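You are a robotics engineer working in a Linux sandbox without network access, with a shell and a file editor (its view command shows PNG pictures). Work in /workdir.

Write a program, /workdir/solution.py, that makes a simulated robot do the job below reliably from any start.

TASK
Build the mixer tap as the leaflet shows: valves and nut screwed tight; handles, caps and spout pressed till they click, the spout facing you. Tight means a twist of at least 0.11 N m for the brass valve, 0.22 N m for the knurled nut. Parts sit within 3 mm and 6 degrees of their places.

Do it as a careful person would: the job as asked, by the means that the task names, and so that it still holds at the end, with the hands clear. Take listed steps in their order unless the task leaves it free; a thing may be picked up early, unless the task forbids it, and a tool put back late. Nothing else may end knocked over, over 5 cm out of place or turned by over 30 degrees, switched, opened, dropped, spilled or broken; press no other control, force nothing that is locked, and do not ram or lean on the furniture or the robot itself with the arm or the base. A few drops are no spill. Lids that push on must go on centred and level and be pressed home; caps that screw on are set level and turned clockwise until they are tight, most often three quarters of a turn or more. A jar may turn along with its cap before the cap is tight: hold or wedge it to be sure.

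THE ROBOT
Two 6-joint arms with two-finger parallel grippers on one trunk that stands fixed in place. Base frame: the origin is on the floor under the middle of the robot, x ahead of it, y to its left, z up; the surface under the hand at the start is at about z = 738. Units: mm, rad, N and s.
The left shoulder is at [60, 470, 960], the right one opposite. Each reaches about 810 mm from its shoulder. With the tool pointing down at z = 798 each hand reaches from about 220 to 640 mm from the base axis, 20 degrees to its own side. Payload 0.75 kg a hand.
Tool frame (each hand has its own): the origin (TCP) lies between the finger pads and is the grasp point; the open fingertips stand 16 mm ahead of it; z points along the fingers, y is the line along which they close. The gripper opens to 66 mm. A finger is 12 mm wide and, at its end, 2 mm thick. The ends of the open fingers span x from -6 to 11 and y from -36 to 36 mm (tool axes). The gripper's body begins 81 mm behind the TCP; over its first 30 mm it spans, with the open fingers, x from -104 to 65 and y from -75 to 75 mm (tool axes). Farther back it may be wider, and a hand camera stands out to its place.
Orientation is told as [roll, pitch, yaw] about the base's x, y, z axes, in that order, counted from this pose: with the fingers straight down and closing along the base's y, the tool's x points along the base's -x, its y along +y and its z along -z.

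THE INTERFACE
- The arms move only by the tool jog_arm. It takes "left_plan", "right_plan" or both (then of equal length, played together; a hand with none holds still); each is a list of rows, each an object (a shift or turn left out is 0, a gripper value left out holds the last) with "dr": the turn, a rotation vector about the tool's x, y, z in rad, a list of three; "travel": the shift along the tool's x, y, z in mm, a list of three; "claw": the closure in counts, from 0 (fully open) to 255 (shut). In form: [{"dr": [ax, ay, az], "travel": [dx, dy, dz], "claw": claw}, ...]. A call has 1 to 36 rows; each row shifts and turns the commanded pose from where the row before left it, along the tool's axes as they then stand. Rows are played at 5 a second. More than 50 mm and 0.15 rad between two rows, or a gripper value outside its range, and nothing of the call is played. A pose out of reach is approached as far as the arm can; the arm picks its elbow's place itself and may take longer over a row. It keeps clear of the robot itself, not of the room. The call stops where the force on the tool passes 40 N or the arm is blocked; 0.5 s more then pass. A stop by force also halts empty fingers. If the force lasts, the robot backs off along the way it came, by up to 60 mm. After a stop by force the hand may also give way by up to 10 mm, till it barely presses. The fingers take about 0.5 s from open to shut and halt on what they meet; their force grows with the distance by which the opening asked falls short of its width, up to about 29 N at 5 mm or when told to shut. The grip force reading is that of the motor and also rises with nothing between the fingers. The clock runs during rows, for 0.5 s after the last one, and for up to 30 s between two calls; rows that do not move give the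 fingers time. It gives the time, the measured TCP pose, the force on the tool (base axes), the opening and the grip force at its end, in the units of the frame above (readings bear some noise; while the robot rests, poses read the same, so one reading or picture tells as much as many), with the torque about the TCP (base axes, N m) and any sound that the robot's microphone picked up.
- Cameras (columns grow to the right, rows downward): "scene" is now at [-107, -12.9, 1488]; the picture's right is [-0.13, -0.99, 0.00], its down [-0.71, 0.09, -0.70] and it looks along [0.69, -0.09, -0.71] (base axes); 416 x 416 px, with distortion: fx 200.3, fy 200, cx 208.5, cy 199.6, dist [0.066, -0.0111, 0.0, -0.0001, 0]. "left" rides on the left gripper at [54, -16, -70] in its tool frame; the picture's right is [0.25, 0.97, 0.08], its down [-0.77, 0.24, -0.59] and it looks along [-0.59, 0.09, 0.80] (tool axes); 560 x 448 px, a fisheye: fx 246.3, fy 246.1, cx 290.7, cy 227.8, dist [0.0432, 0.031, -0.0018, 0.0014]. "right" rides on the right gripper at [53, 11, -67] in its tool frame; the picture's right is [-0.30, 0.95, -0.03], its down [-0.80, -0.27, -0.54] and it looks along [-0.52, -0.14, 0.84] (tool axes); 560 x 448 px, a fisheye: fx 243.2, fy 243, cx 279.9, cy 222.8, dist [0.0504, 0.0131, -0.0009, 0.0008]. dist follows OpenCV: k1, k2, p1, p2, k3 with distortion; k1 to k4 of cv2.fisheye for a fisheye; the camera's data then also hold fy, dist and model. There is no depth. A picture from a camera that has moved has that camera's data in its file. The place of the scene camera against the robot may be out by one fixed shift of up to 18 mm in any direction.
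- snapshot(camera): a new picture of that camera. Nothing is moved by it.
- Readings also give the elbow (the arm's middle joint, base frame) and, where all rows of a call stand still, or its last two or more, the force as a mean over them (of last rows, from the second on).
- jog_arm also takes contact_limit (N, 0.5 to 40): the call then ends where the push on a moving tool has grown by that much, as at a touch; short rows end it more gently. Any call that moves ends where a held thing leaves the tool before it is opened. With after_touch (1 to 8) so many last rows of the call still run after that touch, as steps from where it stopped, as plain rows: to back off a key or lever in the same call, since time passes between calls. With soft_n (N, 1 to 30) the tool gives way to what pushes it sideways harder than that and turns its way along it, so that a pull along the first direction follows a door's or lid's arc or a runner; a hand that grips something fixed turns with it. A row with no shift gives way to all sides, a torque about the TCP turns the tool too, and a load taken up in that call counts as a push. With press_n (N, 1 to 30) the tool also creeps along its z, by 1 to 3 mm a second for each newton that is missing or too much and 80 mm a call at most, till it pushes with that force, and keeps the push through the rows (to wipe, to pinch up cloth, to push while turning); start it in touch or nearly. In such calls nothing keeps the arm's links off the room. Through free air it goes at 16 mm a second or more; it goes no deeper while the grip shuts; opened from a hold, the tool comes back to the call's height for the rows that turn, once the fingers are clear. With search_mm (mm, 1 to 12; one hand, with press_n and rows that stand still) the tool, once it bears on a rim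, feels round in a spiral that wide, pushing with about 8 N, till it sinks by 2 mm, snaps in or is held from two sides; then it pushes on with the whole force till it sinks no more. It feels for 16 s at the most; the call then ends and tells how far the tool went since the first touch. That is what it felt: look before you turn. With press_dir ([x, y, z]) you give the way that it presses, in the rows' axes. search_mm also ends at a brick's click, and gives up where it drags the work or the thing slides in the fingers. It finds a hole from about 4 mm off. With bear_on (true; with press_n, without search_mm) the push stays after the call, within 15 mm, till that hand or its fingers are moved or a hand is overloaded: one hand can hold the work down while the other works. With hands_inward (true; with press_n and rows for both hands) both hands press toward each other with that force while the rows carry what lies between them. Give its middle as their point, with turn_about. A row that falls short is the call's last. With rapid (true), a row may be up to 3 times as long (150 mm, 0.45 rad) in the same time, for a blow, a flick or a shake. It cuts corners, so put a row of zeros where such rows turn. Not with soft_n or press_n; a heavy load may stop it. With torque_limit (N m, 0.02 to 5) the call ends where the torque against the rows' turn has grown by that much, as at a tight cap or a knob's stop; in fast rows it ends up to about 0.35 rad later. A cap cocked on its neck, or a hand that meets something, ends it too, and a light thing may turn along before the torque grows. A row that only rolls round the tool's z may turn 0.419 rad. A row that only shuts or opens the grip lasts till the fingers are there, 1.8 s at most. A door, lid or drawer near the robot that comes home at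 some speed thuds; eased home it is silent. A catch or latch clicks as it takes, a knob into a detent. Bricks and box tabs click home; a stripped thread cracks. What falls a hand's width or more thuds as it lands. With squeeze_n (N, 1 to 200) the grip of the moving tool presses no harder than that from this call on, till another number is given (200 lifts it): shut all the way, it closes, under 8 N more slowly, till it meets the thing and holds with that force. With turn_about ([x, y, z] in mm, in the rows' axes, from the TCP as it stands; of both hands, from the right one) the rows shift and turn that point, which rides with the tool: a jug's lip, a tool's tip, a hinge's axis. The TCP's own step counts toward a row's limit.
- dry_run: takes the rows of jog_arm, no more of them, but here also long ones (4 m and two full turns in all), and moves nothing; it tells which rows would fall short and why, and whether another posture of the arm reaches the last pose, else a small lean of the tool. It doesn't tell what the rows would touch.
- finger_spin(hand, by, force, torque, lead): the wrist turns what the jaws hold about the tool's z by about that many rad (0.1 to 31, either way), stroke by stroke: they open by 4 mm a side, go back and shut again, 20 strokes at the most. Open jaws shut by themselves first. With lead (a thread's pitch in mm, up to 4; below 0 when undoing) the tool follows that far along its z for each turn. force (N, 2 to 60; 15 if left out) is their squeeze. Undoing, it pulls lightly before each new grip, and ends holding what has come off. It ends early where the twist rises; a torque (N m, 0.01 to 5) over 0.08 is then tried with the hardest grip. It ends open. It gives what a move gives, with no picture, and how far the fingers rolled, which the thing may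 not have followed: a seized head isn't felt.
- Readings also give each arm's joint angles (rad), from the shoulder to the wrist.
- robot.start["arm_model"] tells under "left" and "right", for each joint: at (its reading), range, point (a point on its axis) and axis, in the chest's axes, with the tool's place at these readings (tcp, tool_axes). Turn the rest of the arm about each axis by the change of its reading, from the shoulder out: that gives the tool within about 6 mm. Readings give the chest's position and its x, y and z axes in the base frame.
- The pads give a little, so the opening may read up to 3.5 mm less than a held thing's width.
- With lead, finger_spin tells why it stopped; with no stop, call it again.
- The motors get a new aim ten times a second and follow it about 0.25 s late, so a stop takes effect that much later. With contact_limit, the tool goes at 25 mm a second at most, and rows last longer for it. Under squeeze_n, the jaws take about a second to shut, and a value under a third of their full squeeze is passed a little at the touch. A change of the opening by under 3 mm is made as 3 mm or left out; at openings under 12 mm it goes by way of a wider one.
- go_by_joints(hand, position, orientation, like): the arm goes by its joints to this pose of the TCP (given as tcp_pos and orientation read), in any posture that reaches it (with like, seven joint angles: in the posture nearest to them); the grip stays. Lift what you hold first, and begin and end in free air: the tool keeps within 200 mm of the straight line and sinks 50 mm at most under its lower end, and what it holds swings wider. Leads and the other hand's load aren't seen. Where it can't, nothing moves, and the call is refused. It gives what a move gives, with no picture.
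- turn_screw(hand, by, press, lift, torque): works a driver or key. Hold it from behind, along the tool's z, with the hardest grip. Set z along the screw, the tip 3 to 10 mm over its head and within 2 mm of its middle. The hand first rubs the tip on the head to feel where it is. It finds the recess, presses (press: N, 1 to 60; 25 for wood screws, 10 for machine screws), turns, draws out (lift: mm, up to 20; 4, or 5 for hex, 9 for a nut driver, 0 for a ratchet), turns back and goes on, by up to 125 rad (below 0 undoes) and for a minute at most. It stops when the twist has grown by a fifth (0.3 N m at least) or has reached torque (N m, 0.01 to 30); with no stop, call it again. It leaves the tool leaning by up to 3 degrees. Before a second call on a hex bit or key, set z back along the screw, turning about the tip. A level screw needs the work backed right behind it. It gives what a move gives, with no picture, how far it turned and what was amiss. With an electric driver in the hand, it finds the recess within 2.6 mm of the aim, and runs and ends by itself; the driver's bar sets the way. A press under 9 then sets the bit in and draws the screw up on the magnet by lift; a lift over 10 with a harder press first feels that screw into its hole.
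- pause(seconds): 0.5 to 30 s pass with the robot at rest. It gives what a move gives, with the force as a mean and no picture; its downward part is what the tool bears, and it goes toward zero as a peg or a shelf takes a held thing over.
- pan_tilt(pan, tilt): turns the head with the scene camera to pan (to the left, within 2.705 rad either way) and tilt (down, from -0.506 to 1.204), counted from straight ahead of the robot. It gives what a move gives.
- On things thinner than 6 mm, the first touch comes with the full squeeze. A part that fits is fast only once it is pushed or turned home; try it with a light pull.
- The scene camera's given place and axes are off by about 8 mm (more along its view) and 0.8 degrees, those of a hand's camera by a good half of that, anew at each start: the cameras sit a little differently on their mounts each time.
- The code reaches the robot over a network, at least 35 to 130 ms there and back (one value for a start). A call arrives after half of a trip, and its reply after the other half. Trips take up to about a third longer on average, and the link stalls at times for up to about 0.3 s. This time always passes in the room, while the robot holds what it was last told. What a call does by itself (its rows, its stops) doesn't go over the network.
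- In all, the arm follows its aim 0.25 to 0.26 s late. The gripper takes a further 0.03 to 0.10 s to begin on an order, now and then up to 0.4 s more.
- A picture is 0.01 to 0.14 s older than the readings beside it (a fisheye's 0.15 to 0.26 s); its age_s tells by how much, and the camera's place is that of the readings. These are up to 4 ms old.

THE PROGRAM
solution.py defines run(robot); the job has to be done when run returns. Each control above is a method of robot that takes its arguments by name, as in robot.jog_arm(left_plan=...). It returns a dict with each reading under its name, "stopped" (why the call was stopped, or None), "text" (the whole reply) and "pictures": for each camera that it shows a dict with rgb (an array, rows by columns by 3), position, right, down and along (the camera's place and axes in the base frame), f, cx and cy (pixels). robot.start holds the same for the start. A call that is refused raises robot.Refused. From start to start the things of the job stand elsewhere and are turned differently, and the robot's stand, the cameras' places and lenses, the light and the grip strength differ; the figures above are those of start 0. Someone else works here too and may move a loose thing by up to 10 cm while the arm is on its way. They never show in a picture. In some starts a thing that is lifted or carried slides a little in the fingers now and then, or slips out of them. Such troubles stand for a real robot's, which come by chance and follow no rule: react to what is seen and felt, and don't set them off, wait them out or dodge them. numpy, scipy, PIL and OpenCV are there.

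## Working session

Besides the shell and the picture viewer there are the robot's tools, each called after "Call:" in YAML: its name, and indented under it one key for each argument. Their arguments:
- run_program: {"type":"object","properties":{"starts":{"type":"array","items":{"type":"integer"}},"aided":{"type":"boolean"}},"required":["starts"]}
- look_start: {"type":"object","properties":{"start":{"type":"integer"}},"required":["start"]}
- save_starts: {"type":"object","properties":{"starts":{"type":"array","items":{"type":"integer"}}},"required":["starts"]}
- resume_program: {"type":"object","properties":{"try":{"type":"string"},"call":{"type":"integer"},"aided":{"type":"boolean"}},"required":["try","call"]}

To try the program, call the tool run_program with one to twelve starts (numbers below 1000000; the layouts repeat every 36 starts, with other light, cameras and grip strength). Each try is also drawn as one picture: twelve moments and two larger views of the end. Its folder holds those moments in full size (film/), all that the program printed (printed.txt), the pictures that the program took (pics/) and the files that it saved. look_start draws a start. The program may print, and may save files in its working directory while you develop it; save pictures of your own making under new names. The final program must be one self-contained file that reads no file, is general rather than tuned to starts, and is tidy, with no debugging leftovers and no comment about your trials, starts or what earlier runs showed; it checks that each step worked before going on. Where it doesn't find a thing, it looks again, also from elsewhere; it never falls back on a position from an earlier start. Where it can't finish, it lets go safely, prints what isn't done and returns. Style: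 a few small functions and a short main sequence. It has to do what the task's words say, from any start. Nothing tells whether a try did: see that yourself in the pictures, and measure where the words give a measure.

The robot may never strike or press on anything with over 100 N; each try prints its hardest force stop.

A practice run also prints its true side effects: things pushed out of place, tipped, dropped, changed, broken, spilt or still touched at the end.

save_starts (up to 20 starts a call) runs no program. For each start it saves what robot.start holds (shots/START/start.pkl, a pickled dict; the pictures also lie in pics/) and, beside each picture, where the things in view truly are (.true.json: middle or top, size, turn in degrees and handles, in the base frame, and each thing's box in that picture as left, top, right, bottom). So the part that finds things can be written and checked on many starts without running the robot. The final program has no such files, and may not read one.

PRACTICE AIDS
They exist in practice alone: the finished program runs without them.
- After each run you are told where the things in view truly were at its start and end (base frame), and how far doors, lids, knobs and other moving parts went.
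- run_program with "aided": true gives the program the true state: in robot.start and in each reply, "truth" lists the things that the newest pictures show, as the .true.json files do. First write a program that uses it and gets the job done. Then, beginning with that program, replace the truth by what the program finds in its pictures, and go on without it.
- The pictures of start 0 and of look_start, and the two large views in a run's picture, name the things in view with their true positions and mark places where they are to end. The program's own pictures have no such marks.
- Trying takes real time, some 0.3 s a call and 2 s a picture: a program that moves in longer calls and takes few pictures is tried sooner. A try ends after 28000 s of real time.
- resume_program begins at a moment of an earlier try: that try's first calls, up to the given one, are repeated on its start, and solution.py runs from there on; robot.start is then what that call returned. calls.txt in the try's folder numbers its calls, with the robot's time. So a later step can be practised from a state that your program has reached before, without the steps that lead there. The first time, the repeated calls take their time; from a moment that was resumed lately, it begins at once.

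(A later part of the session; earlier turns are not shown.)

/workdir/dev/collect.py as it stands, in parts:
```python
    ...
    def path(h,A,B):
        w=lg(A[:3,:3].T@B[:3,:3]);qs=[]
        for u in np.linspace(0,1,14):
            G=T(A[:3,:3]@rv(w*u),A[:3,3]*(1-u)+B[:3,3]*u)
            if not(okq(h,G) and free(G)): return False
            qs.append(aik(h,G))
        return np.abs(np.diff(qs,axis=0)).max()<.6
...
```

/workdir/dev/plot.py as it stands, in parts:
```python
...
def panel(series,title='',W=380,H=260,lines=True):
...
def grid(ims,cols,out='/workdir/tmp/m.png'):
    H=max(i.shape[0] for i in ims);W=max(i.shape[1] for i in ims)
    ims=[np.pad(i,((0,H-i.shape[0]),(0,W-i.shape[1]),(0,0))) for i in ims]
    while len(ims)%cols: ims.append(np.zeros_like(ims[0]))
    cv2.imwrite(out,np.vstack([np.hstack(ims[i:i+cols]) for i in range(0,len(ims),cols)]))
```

```bash
cd /workdir && cut -c1-250 runs/012_start25/out.txt; cat > tmp/a.py <<'E'
import sys;sys.path.insert(0,'dev')
from see import *
L=np.load('runs/012_start25/L.npy');n=np.arange(len(L))
grid([panel([(n,(L[:,1+j]-L[0,1+j])*1e3),(n,(L[:,7+j]-L[0,1+j])*1e3),(n,(L[:,13+j]-L[0,1+j])*1e3)],f'j{j}',700,240) for j in range(6)],2)
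E
python tmp/a.py
```

```text
[43] [-1.   1.   0.8 -0.   1.3  0.5]
[162] 53.4  body[393.0, -7.0]-83.0
[163] 0.2 [-1.5 -1.2 -2.3  0.3 -0.6  5.3] 54.6 1.56 [-4.   0.5  2.6]  body[393.0, -7.0]-83.0
[164]    >> jog_arm stopped in row 7 (left hand): the arm was blocked; the commanded pose is now the measured one
[164] 0.4 [-2.5 -1.6 -2.   0.5 -0.9 13.7] 57.9 0.05 [-6.4  8.4 -4.7]  body[393.0, -7.0]-83.0
[165]    >> jog_arm stopped in row 5 (left hand): the arm was blocked; the commanded pose is now the measured one
[165] 0.6 [-1.6 -1.6 -1.7  0.4 -1.2 15.1] 58.5 0.07 [-6.4  8.7 -1.6]  body[393.0, -7.0]-83.0
[166]    >> jog_arm stopped in row 5 (left hand): the arm was blocked; the commanded pose is now the measured one
[166] 0.8 [-1.9 -1.1 -1.1  0.4 -1.6 16. ] 58.5 0.02 [ 3.6 -8.2  3.8]  body[393.0, -7.0]-84.0
[167]    >> jog_arm stopped in row 13 (left hand): the arm was blocked; the commanded pose is now the measured one
[167] 20 [ -1.    1.8  -0.5   0.2  -1.9 -28.2] 58.2 0.03 [ 5.6 -8.4  4.2]  body[395.0, -6.0]-86.0
[168]    >> jog_arm stopped in row 30 (left hand): the force on the tool passed its limit at 40 N (the readings are from after the stop); the commanded pose is now the measured one
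[168] 40 [ 23.7  31.9 -16.9  -1.   -0.8  -2.9] 53.4 -0.17 [ 7.4 -8.1  7.2]  body[438.0, -2.0]-126.0
[169]    >> jog_arm stopped in row 4 (left hand): the held thing left the tool; the commanded pose is now the measured one
[169] 60 [ 15.9  36.4 -46.2  -2.8  -2.3  -2.2] 26.4 -0.03 [-16.5  12.4  -8.3]  body[442.0, -3.0]-126.0
[173]  body[443.0, -1.0]-126.0
```

View /workdir/tmp/m.png

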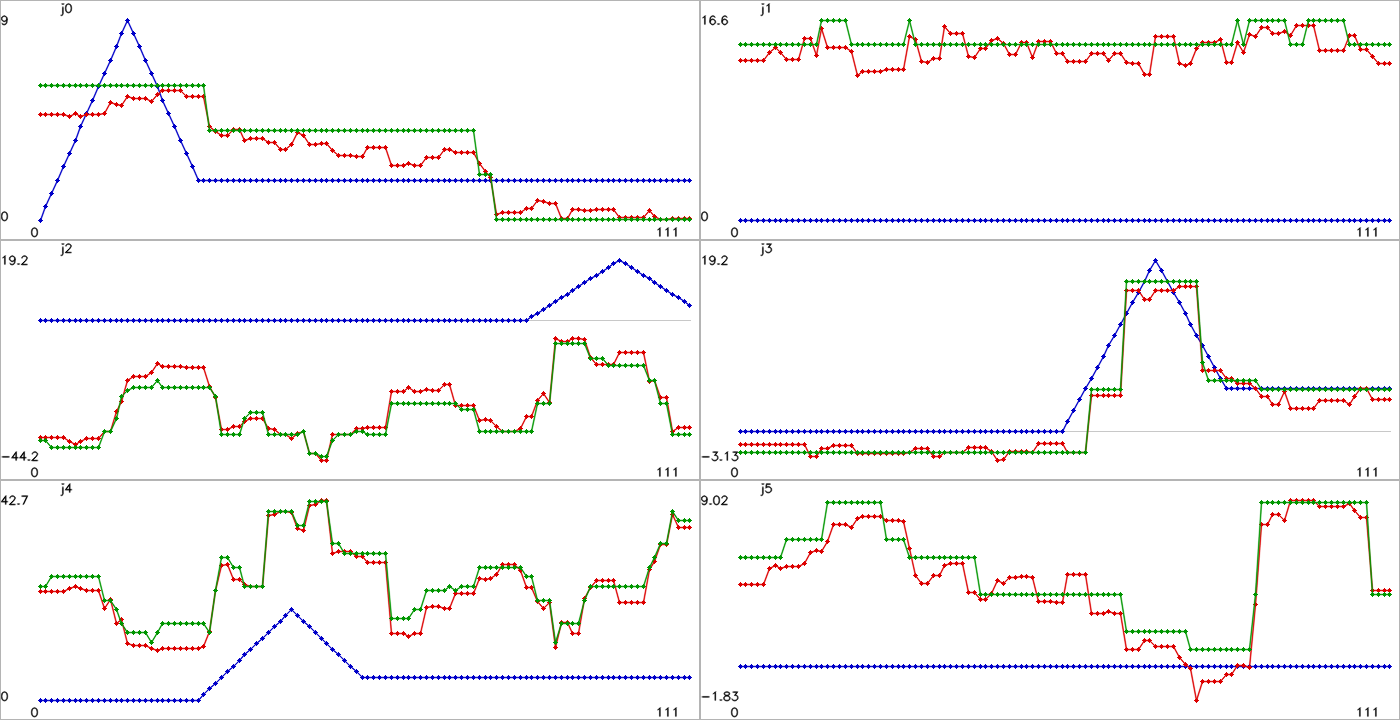

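```bash
cd /workdir && ls && wc -l src/*.py dev/*.py
```

```text
dev
pics
runs
shots
solution.py
src
start0
tmp
    68 src/a_geometry.py
   176 src/b_shapes.py
   164 src/c_pictures.py
   141 src/d_arm.py
   161 src/e_world.py
    76 src/f_finding.py
   107 src/g_handling.py
     4 dev/build.py
    59 dev/collect.py
    27 dev/ctl.py
    78 dev/edge.py
    75 dev/geo.py
    64 dev/lab.py
    19 dev/plot.py
    23 dev/see.py
    73 dev/shapes.py
   905 dev/tap.py
  2220 total
```

```bash
cd /workdir && cat src/a_geometry.py src/b_shapes.py src/c_pictures.py
```

```text
"""Build the mixer tap.

The board, the body and the parts are found by fitting their outlines to the pictures. The same
fits tell how far each arm's joint readings are off. Sizes are nominal: they are multiplied by one
common scale, which is measured as well. Units are mm, rad and N; poses are 4 x 4 matrices.
"""
from dataclasses import dataclass
from itertools import combinations, product

import cv2
import numpy as np
from numpy import pi
from numpy.linalg import inv, norm
from scipy.spatial import ConvexHull
from scipy.spatial.transform import Rotation


class Failed(Exception):
    """A step did not work."""


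# ---------------------------------------------------------------- poses

def pose(vector):
    """The pose with this rotation vector and shift."""
    out = np.eye(4)
    out[:3, :3] = cv2.Rodrigues(np.array(vector[:3], float))[0]
    out[:3, 3] = vector[3:]
    return out


def at(x, y, z):
    return pose([0, 0, 0, x, y, z])


def rx(angle):
    return pose([angle, 0, 0, 0, 0, 0])


def ry(angle):
    return pose([0, angle, 0, 0, 0, 0])


def rz(angle):
    return pose([0, 0, angle, 0, 0, 0])


def scaled(scale):
    return np.diag([scale, scale, scale, 1.0])


def turn_of(frame):
    return Rotation.from_matrix(frame[:3, :3]).as_rotvec()


def yaw_of(frame):
    return np.arctan2(frame[1, 0], frame[0, 0])


def wrap(angle):
    return (angle + pi) % (2 * pi) - pi


def apply(frame, points):
    return np.asarray(points) @ frame[:3, :3].T + frame[:3, 3]


DOWN = ry(pi)
# ---------------------------------------------------------------- shapes

class Shape:
    """Convex solids and samples of their edges.

    A solid is (planes, middle, radius). A sample is a point, a tangent and two normals: it is
    part of the outline unless both normals face the eye or both face away.
    """

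    def __init__(self, edges=(), solids=()):
        self.edges = np.reshape(edges, (-1, 4, 3))
        self.solids = list(solids)

    def __add__(self, other):
        return Shape(np.vstack([self.edges, other.edges]), self.solids + other.solids)

    def moved(self, frame):
        scale, back = norm(frame[:3, 0]), inv(frame)
        edges = self.edges @ frame[:3, :3].T
        edges[:, 0] += frame[:3, 3]
        return Shape(edges, [(planes @ back * scale, apply(frame, middle), radius * scale)
                             for planes, middle, radius in self.solids])

    def hides(self, points, eye):
        hidden = np.zeros(len(points), bool)
        length = norm(eye - points, axis=1)
        ray = (eye - points) / length[:, None]
        for planes, middle, radius in self.solids:
            off = eye - middle
            near = np.flatnonzero(off @ off - (ray @ off) ** 2 < radius ** 2)
            if len(near):
                rate = ray[near] @ planes[:, :3].T + 1e-9
                cut = -(points[near] @ planes[:, :3].T + planes[:, 3] + 0.2) / rate
                leave = np.where(rate > 0, cut, length[near, None]).min(1)
                hidden[near] |= np.where(rate < 0, cut, 0).max(1) < leave
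        return hidden

    def outline(self, eye):
        facing = ((eye - self.edges[:, :1]) * self.edges[:, 2:]).sum(2)
        edges = self.edges[facing.prod(1) <= 0]
        return edges[~self.hides(edges[:, 0], eye)]

    def distance(self, points, most=30.0):
        """How far each point is at least from the solids."""
        gap = np.full(len(points), most)
        low, high = points.min(0), points.max(0)
        for planes, middle, radius in self.solids:
            if norm(middle - middle.clip(low, high)) < radius + most:
                near = ((points - middle) ** 2).sum(1) < (radius + most) ** 2
                outside = (points[near] @ planes[:, :3].T + planes[:, 3]).max(1)
                gap[near] = np.minimum(gap[near], outside)
        return gap


def solid(corners):
    corners = np.array(corners, float)
    middle = (corners.min(0) + corners.max(0)) / 2
    planes = np.unique(ConvexHull(corners).equations.round(4), axis=0)
    return Shape(solids=[(planes, middle, norm(corners - middle, axis=1).max())])


def line(start, end, step=4):
    way = np.subtract(end, start)
    count = max(1, int(norm(way) / step))
    return Shape([[start + way * (i + 0.5) / count, way / norm(way), 0 * way, 0 * way]
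                  for i in range(count)])


def join(shapes):
    return sum(shapes, Shape())


def loop(corners, z, step=5):
    return join(line((*a, z), (*b, z), step) for a, b in zip(corners, np.roll(corners, 1, 0)))


def oblong(x, y, half_x, half_y):
    return np.array([(-1, -1), (1, -1), (1, 1), (-1, 1)]) * (half_x, half_y) + (x, y)


def slab(corners, low, high, step):
    return solid([(*c, z) for c in corners for z in (low, high)]) + loop(corners, high, step)


def prism(corners, low, high, step):
    uprights = join(line((*c, low), (*c, high)) for c in corners)
    return slab(corners, low, high, step) + loop(corners, low, step) + uprights


def around(count, radius=1.0, z=0.0, phase=0.0):
    angle = np.arange(count) * 2 * pi / count + phase
    return np.c_[radius * np.cos(angle), radius * np.sin(angle), np.full(count, z)]


def rim(radius, z):
    count = int(np.clip(2.4 * radius, 14, 40))
    none = around(count, 0)
    return Shape(np.stack([around(count, radius, z), around(count, phase=pi / 2), none, none], 1))


def barrel(radius, low, high, step=3.5):
    """A cylinder with its two side lines."""
    count = max(1, int((high - low) / step))
    sides = [np.stack([around(48, radius, low + (high - low) * (i + 0.5) / count)]
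                      + [around(48, phase=a) for a in (pi / 2, -pi / 48, pi / 48)], 1)
             for i in range(count)]
    return Shape(sides) + solid(np.vstack([around(20, radius, low), around(20, radius, high)]))


def sleeve(radius, bore, low, high):
    return barrel(radius, low, high) + rim(radius, high) + rim(bore, high)


def board_shape():
    socket = sleeve(16.8, 10.1, 0, 13.5)
    cap_seat = barrel(13.2, 0, 12.2) + rim(13.2, 12.2)
    ring_seat = Shape(solids=barrel(17, 0, 8).solids)
    fixtures = [(socket, -190, 0), (socket, 190, 0), (cap_seat, -270, -95), (cap_seat, 270, -95),
                (ring_seat, -190, -95), (ring_seat, 190, -95),
                (barrel(8.6, 0, 14) + rim(8.6, 14), -275, -10),
                (barrel(16.8, 0, 30) + rim(16.8, 0) + rim(16.8, 30), 345, 20)]
    plate = oblong(0, 0, 390, 150)
    return (slab(plate, -12, 0, 12) + loop(plate, -12, 12)
            + join(shape.moved(at(x, y, 0)) for shape, x, y in fixtures))


def body_shape():
    deck = np.vstack([around(16, 27, phase=-pi / 2)[:9, :2] + (83, 0),
                      [(-100, 27), (-107, 24), (-110, 17), (-110, -17), (-107, -24), (-100, -27)]])
    ends = join(sleeve(13.3, 9.9, 50, 61).moved(at(x, 0, 0)) + loop(oblong(x, -42, 25, 9), 24.8)
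                for x in (-80, 80))
    return (prism(oblong(0, 0, 129.8, 54.8), 0.2, 24.3, 7) + slab(deck, 24, 48.7, 8)
            + sleeve(16, 13.2, 50, 84.6) + ends)


def handle_shape():
    spoke = barrel(3.4, 12, 19) + barrel(5.4, 20, 25) + barrel(3.8, 25, 28)
    return (sleeve(12, 6.6, 0, 25) + rim(12, 0)
            + join(spoke.moved(rz(i * pi / 2) @ at(0, 0, 17) @ ry(pi / 2)) for i in range(4)))


def spout_shape():
    bend = join(barrel(9.5, -7.5, 7.5).moved(at(0, -48, 129.5) @ rx(a) @ at(0, 48, 0))
                for a in (np.arange(10) + 0.5) * pi / 10)
    outlet = (barrel(9.5, 100, 129.5) + rim(9.5, 100)).moved(at(0, -96, 0))
    return (barrel(9.2, 0, 25) + barrel(13, 25, 29) + rim(13, 27) + barrel(9.5, 29, 129.5)
            + bend + outlet)


SHAPES = {
    "board": board_shape(),
    "body": body_shape(),
    "ring": barrel(22.7, 0, 7) + rim(22.7, 0) + rim(22.7, 7) + rim(21.3, 9) + rim(14, 9),
    "valve": (barrel(8.7, 0, 11) + rim(8.7, 0) + prism(around(6, 12.9)[:, :2], 11, 25.5, 3.5)
              + barrel(7.4, 26, 31) + rim(7.4, 31) + barrel(3.6, 31, 54) + rim(3.6, 54)),
    "cover": barrel(18.4, 0, 25) + rim(18.5, 0) + rim(18.4, 25) + rim(15.3, 28) + rim(4.5, 28),
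    "bush": (barrel(12.4, 0, 20) + rim(12.4, 0) + rim(9.7, 0) + rim(16, 20)
             + sleeve(16, 9.7, 20, 28)),
    "nut": barrel(21.3, 0, 22) + rim(21.3, 0) + rim(17, 0) + rim(19.7, 24.5) + rim(10.5, 24.5),
    "handle": handle_shape(),
    "cap": barrel(6, 0, 4.3) + rim(6, 0) + barrel(10.3, 4.3, 12.5) + rim(10.3, 4.3) + rim(10.3, 12.5),
    "spout": spout_shape(),
}

# One finger in the tool frame, with y counted from its pad: two solids and its sharpest edges.
FINGER = [[(8.5, 0, 16), (8.5, 1.8, 16), (-1, 0, 16), (-1, 1.8, 16),
           (-27, 7, -54), (22, 7, -54), (20, 27, -41), (-22, 27, -41)],
          [(16, 19, -23), (18, 33, -28), (22, 42, -42), (24, 42, -85), (24, 7, -85),
           (-30, 7, -85), (-30, 42, -85), (-27, 7, -50), (-22, 40, -42), (-17, 19, -23)]]
FINGER_SOLID = join(solid(corners) for corners in FINGER)
FINGER_BACK = line((8.7, 2.6, 14), (17.1, 20.5, -27))
FINGER_PAD = line((7.5, 0.1, 15.9), (0, -0.2, 15.1), 1.8) + line((-1.6, 0, 14), (-26.1, 6.9, -53.9))


def finger_frames(width):
    return [np.diag([1.0, side, 1, 1]) @ at(0, width / 2, 0) for side in (-1, 1)]
# ---------------------------------------------------------------- fitting outlines to pictures

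def sample(image, pixels, how=cv2.INTER_LINEAR):
    where = pixels.astype("f4").reshape(len(pixels), -1, 2)
    return cv2.remap(image, where, None, how).reshape(pixels.shape[:-1] + image.shape[2:])


class View:
    """A picture, the pose of its camera and the shape of whatever rides in front of that."""

    def __init__(self, picture):
        self.lens = picture
        self.image = cv2.GaussianBlur(picture["rgb"].astype("f4"), (0, 0), 0.6)
        axes = np.transpose([picture["right"], picture["down"], picture["along"]])
        self.frame = pose([*turn_of(axes), *picture["position"]])
        self.cover = Shape()
        self.edge_maps = {}

    @property
    def eye(self):
        return self.frame[:3, 3]

    def project(self, points):
        """The pixels of points in the camera's frame."""
        lens, k = self.lens, self.lens["dist"]
        off = np.hypot(points[..., 0], points[..., 1]) + 1e-9
        r = np.arctan2(off, points[..., 2])
        if lens["model"] != "fisheye":
            r, k = np.tan(r.clip(0, 1.05)), (k[0], k[1], k[4], 0)
        s = r * r
        r = r * (1 + s * (k[0] + s * (k[1] + s * (k[2] + s * k[3]))))
        return points[..., :2] * (r / off)[..., None] * (lens["f"], lens["fy"]) + (lens["cx"], lens["cy"])

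    def shows(self, points, others=Shape()):
        local = apply(inv(self.frame), points)
        pixels = self.project(local)
        shown = ((pixels > 4) & (pixels < np.subtract(self.image.shape[1::-1], 5))).all(1)
        shown &= local[:, 2] > 0.47 * norm(local, axis=1)
        shown[shown] = ~(self.cover + others).hides(points[shown], self.eye)
        return shown

    def colours(self, points):
        return sample(self.image, self.project(apply(inv(self.frame), points)))

    def outline(self, shape, frame, others=Shape()):
        """The samples of a shape's edges that this picture should show."""
        edges = shape.outline(apply(inv(frame), self.eye))
        return edges[self.shows(apply(frame, edges[:, 0]), others)]

    def edge_map(self, blur):
        """Strength and doubled direction of the edge at each pixel."""
        if blur not in self.edge_maps:
            image = cv2.GaussianBlur(np.log(self.image + 15), (0, 0), blur)
            gx, gy = cv2.Sobel(image, -1, 1, 0) * blur, cv2.Sobel(image, -1, 0, 1) * blur
            field = np.stack([(gx * gx - gy * gy).sum(2), 2 * (gx * gy).sum(2)], 2)
            self.edge_maps[blur] = field / (norm(field, axis=2, keepdims=True) + 0.7)
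        return self.edge_maps[blur]

    def crossings(self, pixels, normals, reach):
        """Offsets and strengths (0 to 1) of the four best edges along each normal."""
        steps = np.arange(-reach - 1.5, reach + 1.6, 0.5)
        beside = np.array([-1.5, 0, 1.5])[:, None] * (normals[:, None, None, ::-1] * (1, -1))
        across = pixels[:, None] + steps[:, None] * normals[:, None]
        strip = sample(self.image, across[:, :, None] + beside, cv2.INTER_CUBIC)
        strip /= strip.mean((1, 2, 3), keepdims=True) + 15
        jump = (strip[:, 4:] - strip[:, :-4]).mean(2)
        size = np.sqrt(jump.mean(2) ** 2 + 4 * jump.var(2))
        askew = np.abs((strip[:, 3:-3, 2] - strip[:, 3:-3, 0]).mean(2))
        before, here, after = size[:, :-2], size[:, 1:-1], size[:, 2:]
        peak = (here > before) & (here >= after)
        strength = peak * (here - 0.47 * askew).clip(0) ** 2
        offset = steps[3:-3] + peak * (before - after) / np.minimum(before + after - 2 * here, -1e-6) / 4
        best = np.argsort(-strength, 1)[:, :4]
        return (np.take_along_axis(offset, best, 1),
                np.take_along_axis(strength / (strength + 0.15 ** 2), best, 1))


class Fit:
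    """Finds the numbers x for which outlines fall on the edges in pictures.

    outlines holds pairs of a view and edge samples; frames(x) gives for each pair the samples'
    frame as seen from the camera. mean and spread (a covariance) are what is known beforehand.
    """

    def __init__(self, outlines, frames, mean, spread):
        self.outlines, self.frames = outlines, frames
        self.mean, self.spread = np.array(mean, float), spread
        self.x, self.covariance = self.mean, spread
        self.found = [np.zeros(len(edges)) for _, edges in outlines]

    @property
    def support(self):
        """The share of the samples that lie on an edge."""
        return sum(f.sum() for f in self.found) / (sum(map(len, self.found)) + 5)

    def linear(self, x):
        frames = np.array([self.frames(x + d) for d in 1e-4 * np.eye(len(x) + 1, len(x), -1)])
        for i, (view, edges) in enumerate(self.outlines):
            if len(edges):
                turned = edges[:, 0] @ frames[:, i, :3, :3].transpose(0, 2, 1)
                pixels = view.project(turned + frames[:, i, None, :3, 3])
                along = view.project(apply(frames[0, i], edges[:, 0] + 0.2 * edges[:, 1])) - pixels[0]
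                normals = along[:, ::-1] * (1, -1) / (norm(along, axis=1, keepdims=True) + 1e-12)
                yield i, view, pixels[0], normals, (pixels[1:] - pixels[0]) / 1e-4

    def guesses(self, count, blur):
        """Random draws of x, the best matching first, and how well they match."""
        draws = np.random.default_rng(0).standard_normal((count, len(self.mean)))
        draws = (draws @ np.linalg.cholesky(self.spread).T).astype("f4")
        score, total = np.zeros(count), 5
        for _, view, pixels, normals, slopes in self.linear(self.mean):
            some = slice(None, None, 1 + len(pixels) // 150)
            (nx, ny), slopes = normals[some].T, slopes[:, some].astype("f4")
            seen = sample(view.edge_map(blur), pixels[some].astype("f4") + np.tensordot(draws, slopes, 1))
            score += seen.reshape(count, -1) @ np.c_[nx * nx - ny * ny, 2 * nx * ny].astype("f4").ravel()
            total += len(nx)
        order = np.argsort(-score)
        return self.mean + draws[order], score[order] / total

    def refine(self, x, reaches=(8, 4, 2)):
        known = inv(self.spread)
        for reach in reaches:
            rows = [(np.full(len(pixels), i), (slopes * normals).sum(2).T,
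                     *view.crossings(pixels, normals, reach))
                    for i, view, pixels, normals, slopes in self.linear(x)]
            if not rows:
                return self
            owner, slope, offset, strength = map(np.concatenate, zip(*rows))
            step = np.zeros(len(x))
            for sigma in np.geomspace(0.6, 0.25, 6) * reach:
                miss = offset - (slope @ step)[:, None]
                weight = strength * np.exp(-0.5 * (miss / sigma) ** 2)
                weight /= (weight.sum(1, keepdims=True) + 0.15) * 6 * sigma ** 2
                certainty = slope.T @ (slope * weight.sum(1)[:, None]) + known
                pull = slope.T @ (weight * miss).sum(1) + known @ (self.mean - x - step)
                step += np.linalg.solve(certainty, pull)
            x = x + step
        found = (np.sqrt(strength) * np.exp(-0.5 * miss ** 2)).max(1)
        self.x, self.covariance = x, inv((certainty + certainty.T) / 2)
        self.found = [found[owner == i] for i in range(len(self.outlines))]
        return self

    def search(self, count, tries=4, blur=2.0):
        """The best of the fits that start from the best guesses."""
        starts = [self.mean, *self.guesses(count, blur)[0][:tries]]
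        fits = [Fit(self.outlines, self.frames, self.mean, self.spread).refine(x) for x in starts]
        return max(fits, key=lambda fit: fit.support)


def spread_of(*sigmas):
    return np.diag(np.square(np.hstack(sigmas)))


def fit_mount(views, widths, mount):
    """Where a hand's camera truly sits, from pictures of its own fingers."""
    outlines = []
    for view, width in zip(views, widths):
        for frame in finger_frames(width):
            pad_shows = apply(inv(frame), mount[:3, 3])[1] < -10
            finger = FINGER_BACK + FINGER_PAD if pad_shows else FINGER_BACK
            outlines.append((view, finger.moved(frame).edges))
    fit = Fit(outlines, lambda x: [inv(mount @ pose(x))] * len(outlines), np.zeros(6),
              spread_of([0.007] * 3, 3, 3, 8)).search(20000, 8)
    return mount @ pose(fit.x), fit.support
```

```bash
cd /workdir && cat src/d_arm.py src/e_world.py
```

```text
# ---------------------------------------------------------------- arms

UPPER_ARM, FOREARM, WRIST = (59.55, 0, 300), 300, 199.7
JOINT_RANGE = np.array([(-2.5, 2.5), (-0.9, 1.17), (0.42, 2.7), (-2.2, 2.2), (0.3, 2.12), (-2.9, 2.9)])
JOINT_STIFFNESS = 170e3
WIDEST = 66


def lattice(xs, ys, zs):
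    return np.array(list(product(xs, ys, zs)), float)


GRIPPER_POINTS = np.vstack([lattice(np.linspace(-104, 65, 9), np.linspace(-75, 75, 9), (-111, -81)),
                            lattice((40, 55, 70), np.linspace(-32, 32, 5), (-58,)),
                            lattice((-60, 0, 60), (-50, 0, 50), (-150, -200, -240))])
FINGER_POINTS = np.unique(np.vstack([np.linspace(a, b, 9) for a, b in combinations(FINGER[0], 2)]
                                    + [FINGER[1]]).round(), axis=0)


def hand_points(width):
    return np.vstack([GRIPPER_POINTS] + [apply(f, FINGER_POINTS) for f in finger_frames(width)])


class Arm:
    """One arm. Its true joint angles are the readings plus a bias that the pictures reveal.

    The joints stick, so each is aimed ahead of its goal by the friction in the way it is to move.
    """

    def __init__(self, robot, side):
        self.robot, self.side = robot, side
        self.sign = 1 if side == "left" else -1
        self.shoulder = np.array([60.0, 470 * self.sign, 960])
        self.bias, self.trim = np.zeros(6), np.zeros(6)
        self.read(robot.start)
        self.aim = self.angles
        self.mount = inv(self.tool) @ View(robot.start["pictures"][side]).frame
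        self.held, self.hold = None, np.eye(4)

    @property
    def joints(self):
        return self.angles + self.bias

    @property
    def tool(self):
        return self.forward(self.joints)

    def forward(self, q):
        return (pose([0, 0, q[0], *self.shoulder]) @ ry(q[1]) @ pose([0, q[2], 0, *UPPER_ARM])
                @ pose([0, 0, q[3], 0, 0, FOREARM]) @ ry(q[4]) @ pose([0, 0, q[5], 0, 0, WRIST]))

    def inverse(self, tool):
        x, y, z = tool[:3, 3] - WRIST * tool[:3, 2] - self.shoulder
        upper, kink = norm(UPPER_ARM), np.arctan2(UPPER_ARM[0], UPPER_ARM[2])
        bend = np.arccos(np.clip((x * x + y * y + z * z - upper ** 2 - FOREARM ** 2)
                                 / (2 * upper * FOREARM), -1, 1))
        swing = np.arctan2(y, x)
        lean = (np.arctan2(np.hypot(x, y), z)
                - np.arctan2(FOREARM * np.sin(bend), upper + FOREARM * np.cos(bend)))
        hand = ry(-lean - bend) @ rz(-swing) @ tool
        return np.array([swing, lean - kink, bend + kink, np.arctan2(hand[1, 2], hand[0, 2]),
                         np.arccos(hand[2, 2].clip(-1, 1)), np.arctan2(hand[2, 1], -hand[2, 0])])

    def reaches(self, tool):
        q = self.inverse(tool) - self.bias
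        return bool(((q > JOINT_RANGE[:, 0]) & (q < JOINT_RANGE[:, 1])).all())

    def read(self, reply):
        turn = Rotation.from_euler("xyz", reply[f"{self.side}_orientation"]).as_rotvec()
        self.angles = self.inverse(pose([*turn, *reply[f"{self.side}_tcp_pos"]]) @ DOWN)
        self.width = reply[f"{self.side}_width"]
        self.force = np.array(reply[f"{self.side}_contact_force"])
        self.twist = reply[f"{self.side}_wrist_torque"][2]
        self.stopped, self.text = reply.get("stopped"), reply["text"]

    def jog(self, rows, **options):
        for first in range(0, len(rows), 36):
            plan = {f"{self.side}_plan": rows[first:first + 36]}
            self.read(self.robot.jog_arm(**plan, **options))
            if self.stopped:
                self.aim = self.angles
                return

    def rows_to(self, aim):
        start, end = self.forward(self.aim), self.forward(aim)
        turn, way = turn_of(inv(start) @ end), (inv(start) @ end)[:3, 3]
        count = 1 + int(max(norm(turn) / 0.145, norm(way) / 48))
        self.aim = aim
        return [{"dr": list(turn / count),
                 "travel": list(apply(pose([*(-turn * i / count), 0, 0, 0]), way / count))}
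                for i in range(count)]

    def friction(self, q):
        """Middle and half width of the band within which the aim does not move a joint."""
        reach = norm(self.forward(q)[:2, 3] - self.shoulder[:2])
        return (self.trim + np.array([0, 12.5 - 0.05 * reach, 0, 0, 0, 0]) / 1000,
                np.array([2, 5 + 0.027 * reach, 6, 2, 3.5, 2.5]) / 1000)

    def give(self, q, push):
        """How far the aim must lie beyond these angles for the tool to push down that hard."""
        height = np.array([self.forward(q + d)[2, 3] for d in 1e-4 * np.eye(7, 6, -1)])
        return push * (height[0] - height[1:]) / 1e-4 / JOINT_STIFFNESS

    def follow(self, path, push=0, free=True, rest=2, **options):
        """Go through these joint angles, one to a row. In free air, learn from the miss."""
        last, rows = self.joints, []
        middle, band = self.friction(last)
        lead = ((self.aim - self.angles - middle) / band).clip(-1, 1)
        for q, force in zip(path, np.broadcast_to(push, len(path))):
            middle, band = self.friction(q)
            lead, last = (lead + (q - last) / 0.001).clip(-1, 1), q
            rows += self.rows_to(q - self.bias + middle + lead * band + self.give(q, force))
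        self.jog(rows + [{"travel": [0, 0, 0]}] * rest, **options)
        if free and not self.stopped:
            self.trim += 0.6 * (np.abs(lead) > 0.9) * (last - self.joints).clip(-0.012, 0.012)

    def straight(self, start, end, step):
        turn, way = turn_of(inv(start) @ end), end[:3, 3] - start[:3, 3]
        count = 1 + int(max(norm(way), 300 * norm(turn)) / step)
        return [self.inverse(at(*way * u) @ start @ pose([*turn * u, 0, 0, 0]))
                for u in np.arange(1, count + 1) / count]

    def move(self, goal, step=8, **options):
        self.follow(self.straight(self.tool, goal, step), **options)

    def settle(self, goal, within=0.5):
        for _ in range(5):
            miss = apply(goal, (0, 0, 20)) - apply(self.tool, (0, 0, 20))
            if norm(miss * (1, 1, 0.4)) < within:
                return
            self.move(goal)

    def open(self, width=WIDEST):
        claw = int(np.clip((WIDEST - width) / WIDEST * 255, 0, 255))
        self.jog([{"claw": claw}, {"travel": [0, 0, 0]}])

    def shut(self):
        self.open(0)

    def view(self):
        return View(self.robot.snapshot(camera=self.side)["pictures"][self.side])
# ---------------------------------------------------------------- the work place

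BOARD, SCALE, BODY = slice(12, 16), 16, slice(17, 20)
TABLE = solid(lattice((-900, 900), (-500, 500), (-60, -12)))
LEAFLET = solid([(x, y, z) for x in (-350, 350) for y, z in ((185, -12), (265, 260), (450, 260), (450, -12))])


@dataclass(eq=False)
class Part:
    kind: str
    frame: np.ndarray
    seat: np.ndarray = None


def flat(x, y, z, yaw, scale=1.0):
    return pose([0, 0, yaw, x, y, z]) @ scaled(scale)


def find_flat(view, kind, places, sigmas):
    """The best fit of a level thing near any of these (x, y, z, yaw, scale)."""
    def fit_at(place):
        return Fit([(view, view.outline(SHAPES[kind], flat(*place)))],
                   lambda x: [inv(view.frame) @ flat(*x)], place, spread_of(sigmas))
    guesses = [pair for place in places for pair in list(zip(*fit_at(place).guesses(5000, 1.4)))[:3]]
    guesses.sort(key=lambda pair: -pair[1])
    return max((fit_at(x).refine(x, (5, 3, 2)) for x, _ in guesses[:16]), key=lambda fit: fit.support)


class World:
    """What is known: a Kalman filter over both arms' biases, board, scale and body, and the parts."""

    def __init__(self, robot):
        self.robot = robot
        self.arms = [Arm(robot, "left"), Arm(robot, "right")]
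        self.state = np.zeros(20)
        bias = [0.018, 0.008, 0.008, 0.045, 0.035, 0.055]
        self.spread = spread_of(bias, bias, 20, 18, 8, 0.02, 0.025, 20, 18, 0.03)
        self.spread[[12, 13, 17, 18], [17, 18, 12, 13]] = 380, 310, 380, 310
        self.parts = []

    @property
    def scale(self):
        return self.state[SCALE]

    @property
    def board(self):
        return flat(*self.state[BOARD])

    @property
    def body(self):
        x, y, yaw = self.state[BODY]
        return flat(x, y, self.board[2, 3], yaw)

    def at(self, x, y, z):
        """A shift by nominal lengths."""
        return at(x * self.scale, y * self.scale, z * self.scale)

    def shape(self, kind, frame):
        return SHAPES[kind].moved(frame @ scaled(self.scale))

    def solids(self, *but):
        """All that stands on the table, but for the named things."""
        shapes = [self.shape(kind, frame) for kind, frame in (("board", self.board), ("body", self.body))
                  if kind not in but]
        held = [arm.held for arm in self.arms]
        shapes += [self.shape(part.kind, part.frame) for part in self.parts if part not in (*but, *held)]
        return Shape(solids=[piece for shape in shapes for piece in shape.solids])

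    def obstacles(self, *but):
        return self.solids(*but) + (TABLE + LEAFLET).moved(self.board)

    def overview(self):
        """Find the board and the body roughly, with the head's camera."""
        view = View(self.robot.snapshot(camera="scene")["pictures"]["scene"])
        places = [(x, y, 750, -pi / 2, 0.96) for x in (380, 480, 580) for y in range(-240, 241, 120)]
        board = find_flat(view, "board", places, (40, 50, 3, 0.1, 0.025))
        x, y, z, _, scale = board.x
        body = find_flat(view, "body", [(x, y, z, i * pi / 12, scale) for i in range(24)],
                         (60, 90, 0.1, 0.1, 0.001))
        hot, cold = view.colours(apply(flat(*body.x), [(-80, -42, 24), (80, -42, 24)])) @ (1, 0, -1)
        self.state[12:] = *board.x, *body.x[:2], body.x[3] + pi * (cold > hot)
        return min(board.support, body.support) > 0.5

    def locate(self, arm, view, angles, width, wide=False):
        """Work out where a hand's picture was taken, and learn from it. False if it can't."""
        own = slice(0, 6) if arm is self.arms[0] else slice(6, 12)

        def place(bias):
            tool = arm.forward(angles + bias)
            view.frame = tool @ arm.mount
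            view.cover = join(FINGER_SOLID.moved(tool @ frame @ at(dx, dy, 0))
                              for frame in finger_frames(width) for dx, dy in ((1, 1), (-1, -1)))
            if arm.held:
                view.cover += self.shape(arm.held.kind, tool @ arm.hold @ at(0, 0, -1) @ scaled(1.08))

        def frames(x):
            camera = inv(arm.forward(angles + x[own] + x[20:]) @ arm.mount)
            return [camera @ flat(*x[12:17]), camera @ flat(x[17], x[18], x[14], x[19], x[SCALE])]

        def fit():
            size = scaled(self.scale)
            outlines = [(view, view.outline(SHAPES[kind], frame @ size, self.solids(kind)))
                        for kind, frame in (("board", self.board), ("body", self.body))]
            spread = spread_of(np.zeros(12), 0.3, 0.3, 0, 0.0005, 0, 1.5, 1.5, 0.01, [0.003] * 3, [0.005] * 3)
            spread[:20, :20] += self.spread
            return Fit(outlines, frames, np.r_[self.state, np.zeros(6)], spread)

        place(self.state[own])
        best = fit().search(*((20000, 6) if wide else (500, 1)))
        view.fit = best
        if best.support < 0.4:
            return False
        self.state, self.spread = best.x[:20], best.covariance[:20, :20]
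        arm.bias = best.x[own] + best.x[20:]
        place(arm.bias)
        for part in self.parts:
            if part.seat is not None:
                part.frame = self.body @ part.seat
        return True

    def look(self, arm):
        view = arm.view()
        view.located = self.locate(arm, view, arm.angles, arm.width)
        return view

    def load_points(self, arm):
        """Points on the hand and on what it holds, in the tool frame."""
        points = hand_points(arm.width)
        if arm.held:
            points = np.vstack([points, self.shape(arm.held.kind, arm.hold).edges[::5, 0]])
        return points

    def route(self, arm, goal):
        """Joint angles that lead up, across and down to the goal without touching anything."""
        obstacles, points, start = self.obstacles(), self.load_points(arm), arm.tool

        def gap(tool):
            return obstacles.distance(apply(tool, points)).min()

        need = min(14, gap(start) - 1, gap(goal) - 1)
        for rise in (0, 15, 40, 70, 110, 160, 220):
            top = max(start[2, 3], goal[2, 3]) + rise
            over = [at(0, 0, (top - tool[2, 3]) * (rise > 0)) @ tool for tool in (start, goal)]
            first, last = (arm.inverse(tool).clip(*JOINT_RANGE.T) for tool in over)
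            count = 1 + int(max(np.abs(last - first).max() / 0.11, norm((over[1] - over[0])[:3, 3]) / 32))
            across = list(np.linspace(first, last, count + 1)[1:])
            ends = [arm.straight(start, over[0], 25), arm.straight(over[1], goal, 25)] if rise else [[], []]
            ends = [[q.clip(*JOINT_RANGE.T) for q in end] for end in ends]
            if (all(gap(arm.forward(q)) > (14 if rise else need) for q in np.linspace(first, last, 2 * count))
                    and all(gap(arm.forward(q)) > min(need, 4) for q in ends[0] + ends[1])):
                return ends[0] + across + ends[1]
        return None

    def travel(self, arm, goal):
        path = self.route(arm, goal)
        if path is None:
            raise Failed("no free way for the arm")
        arm.follow(path)

    def home(self, arm):
        return at(290, 470 * arm.sign, 1010) @ DOWN
```

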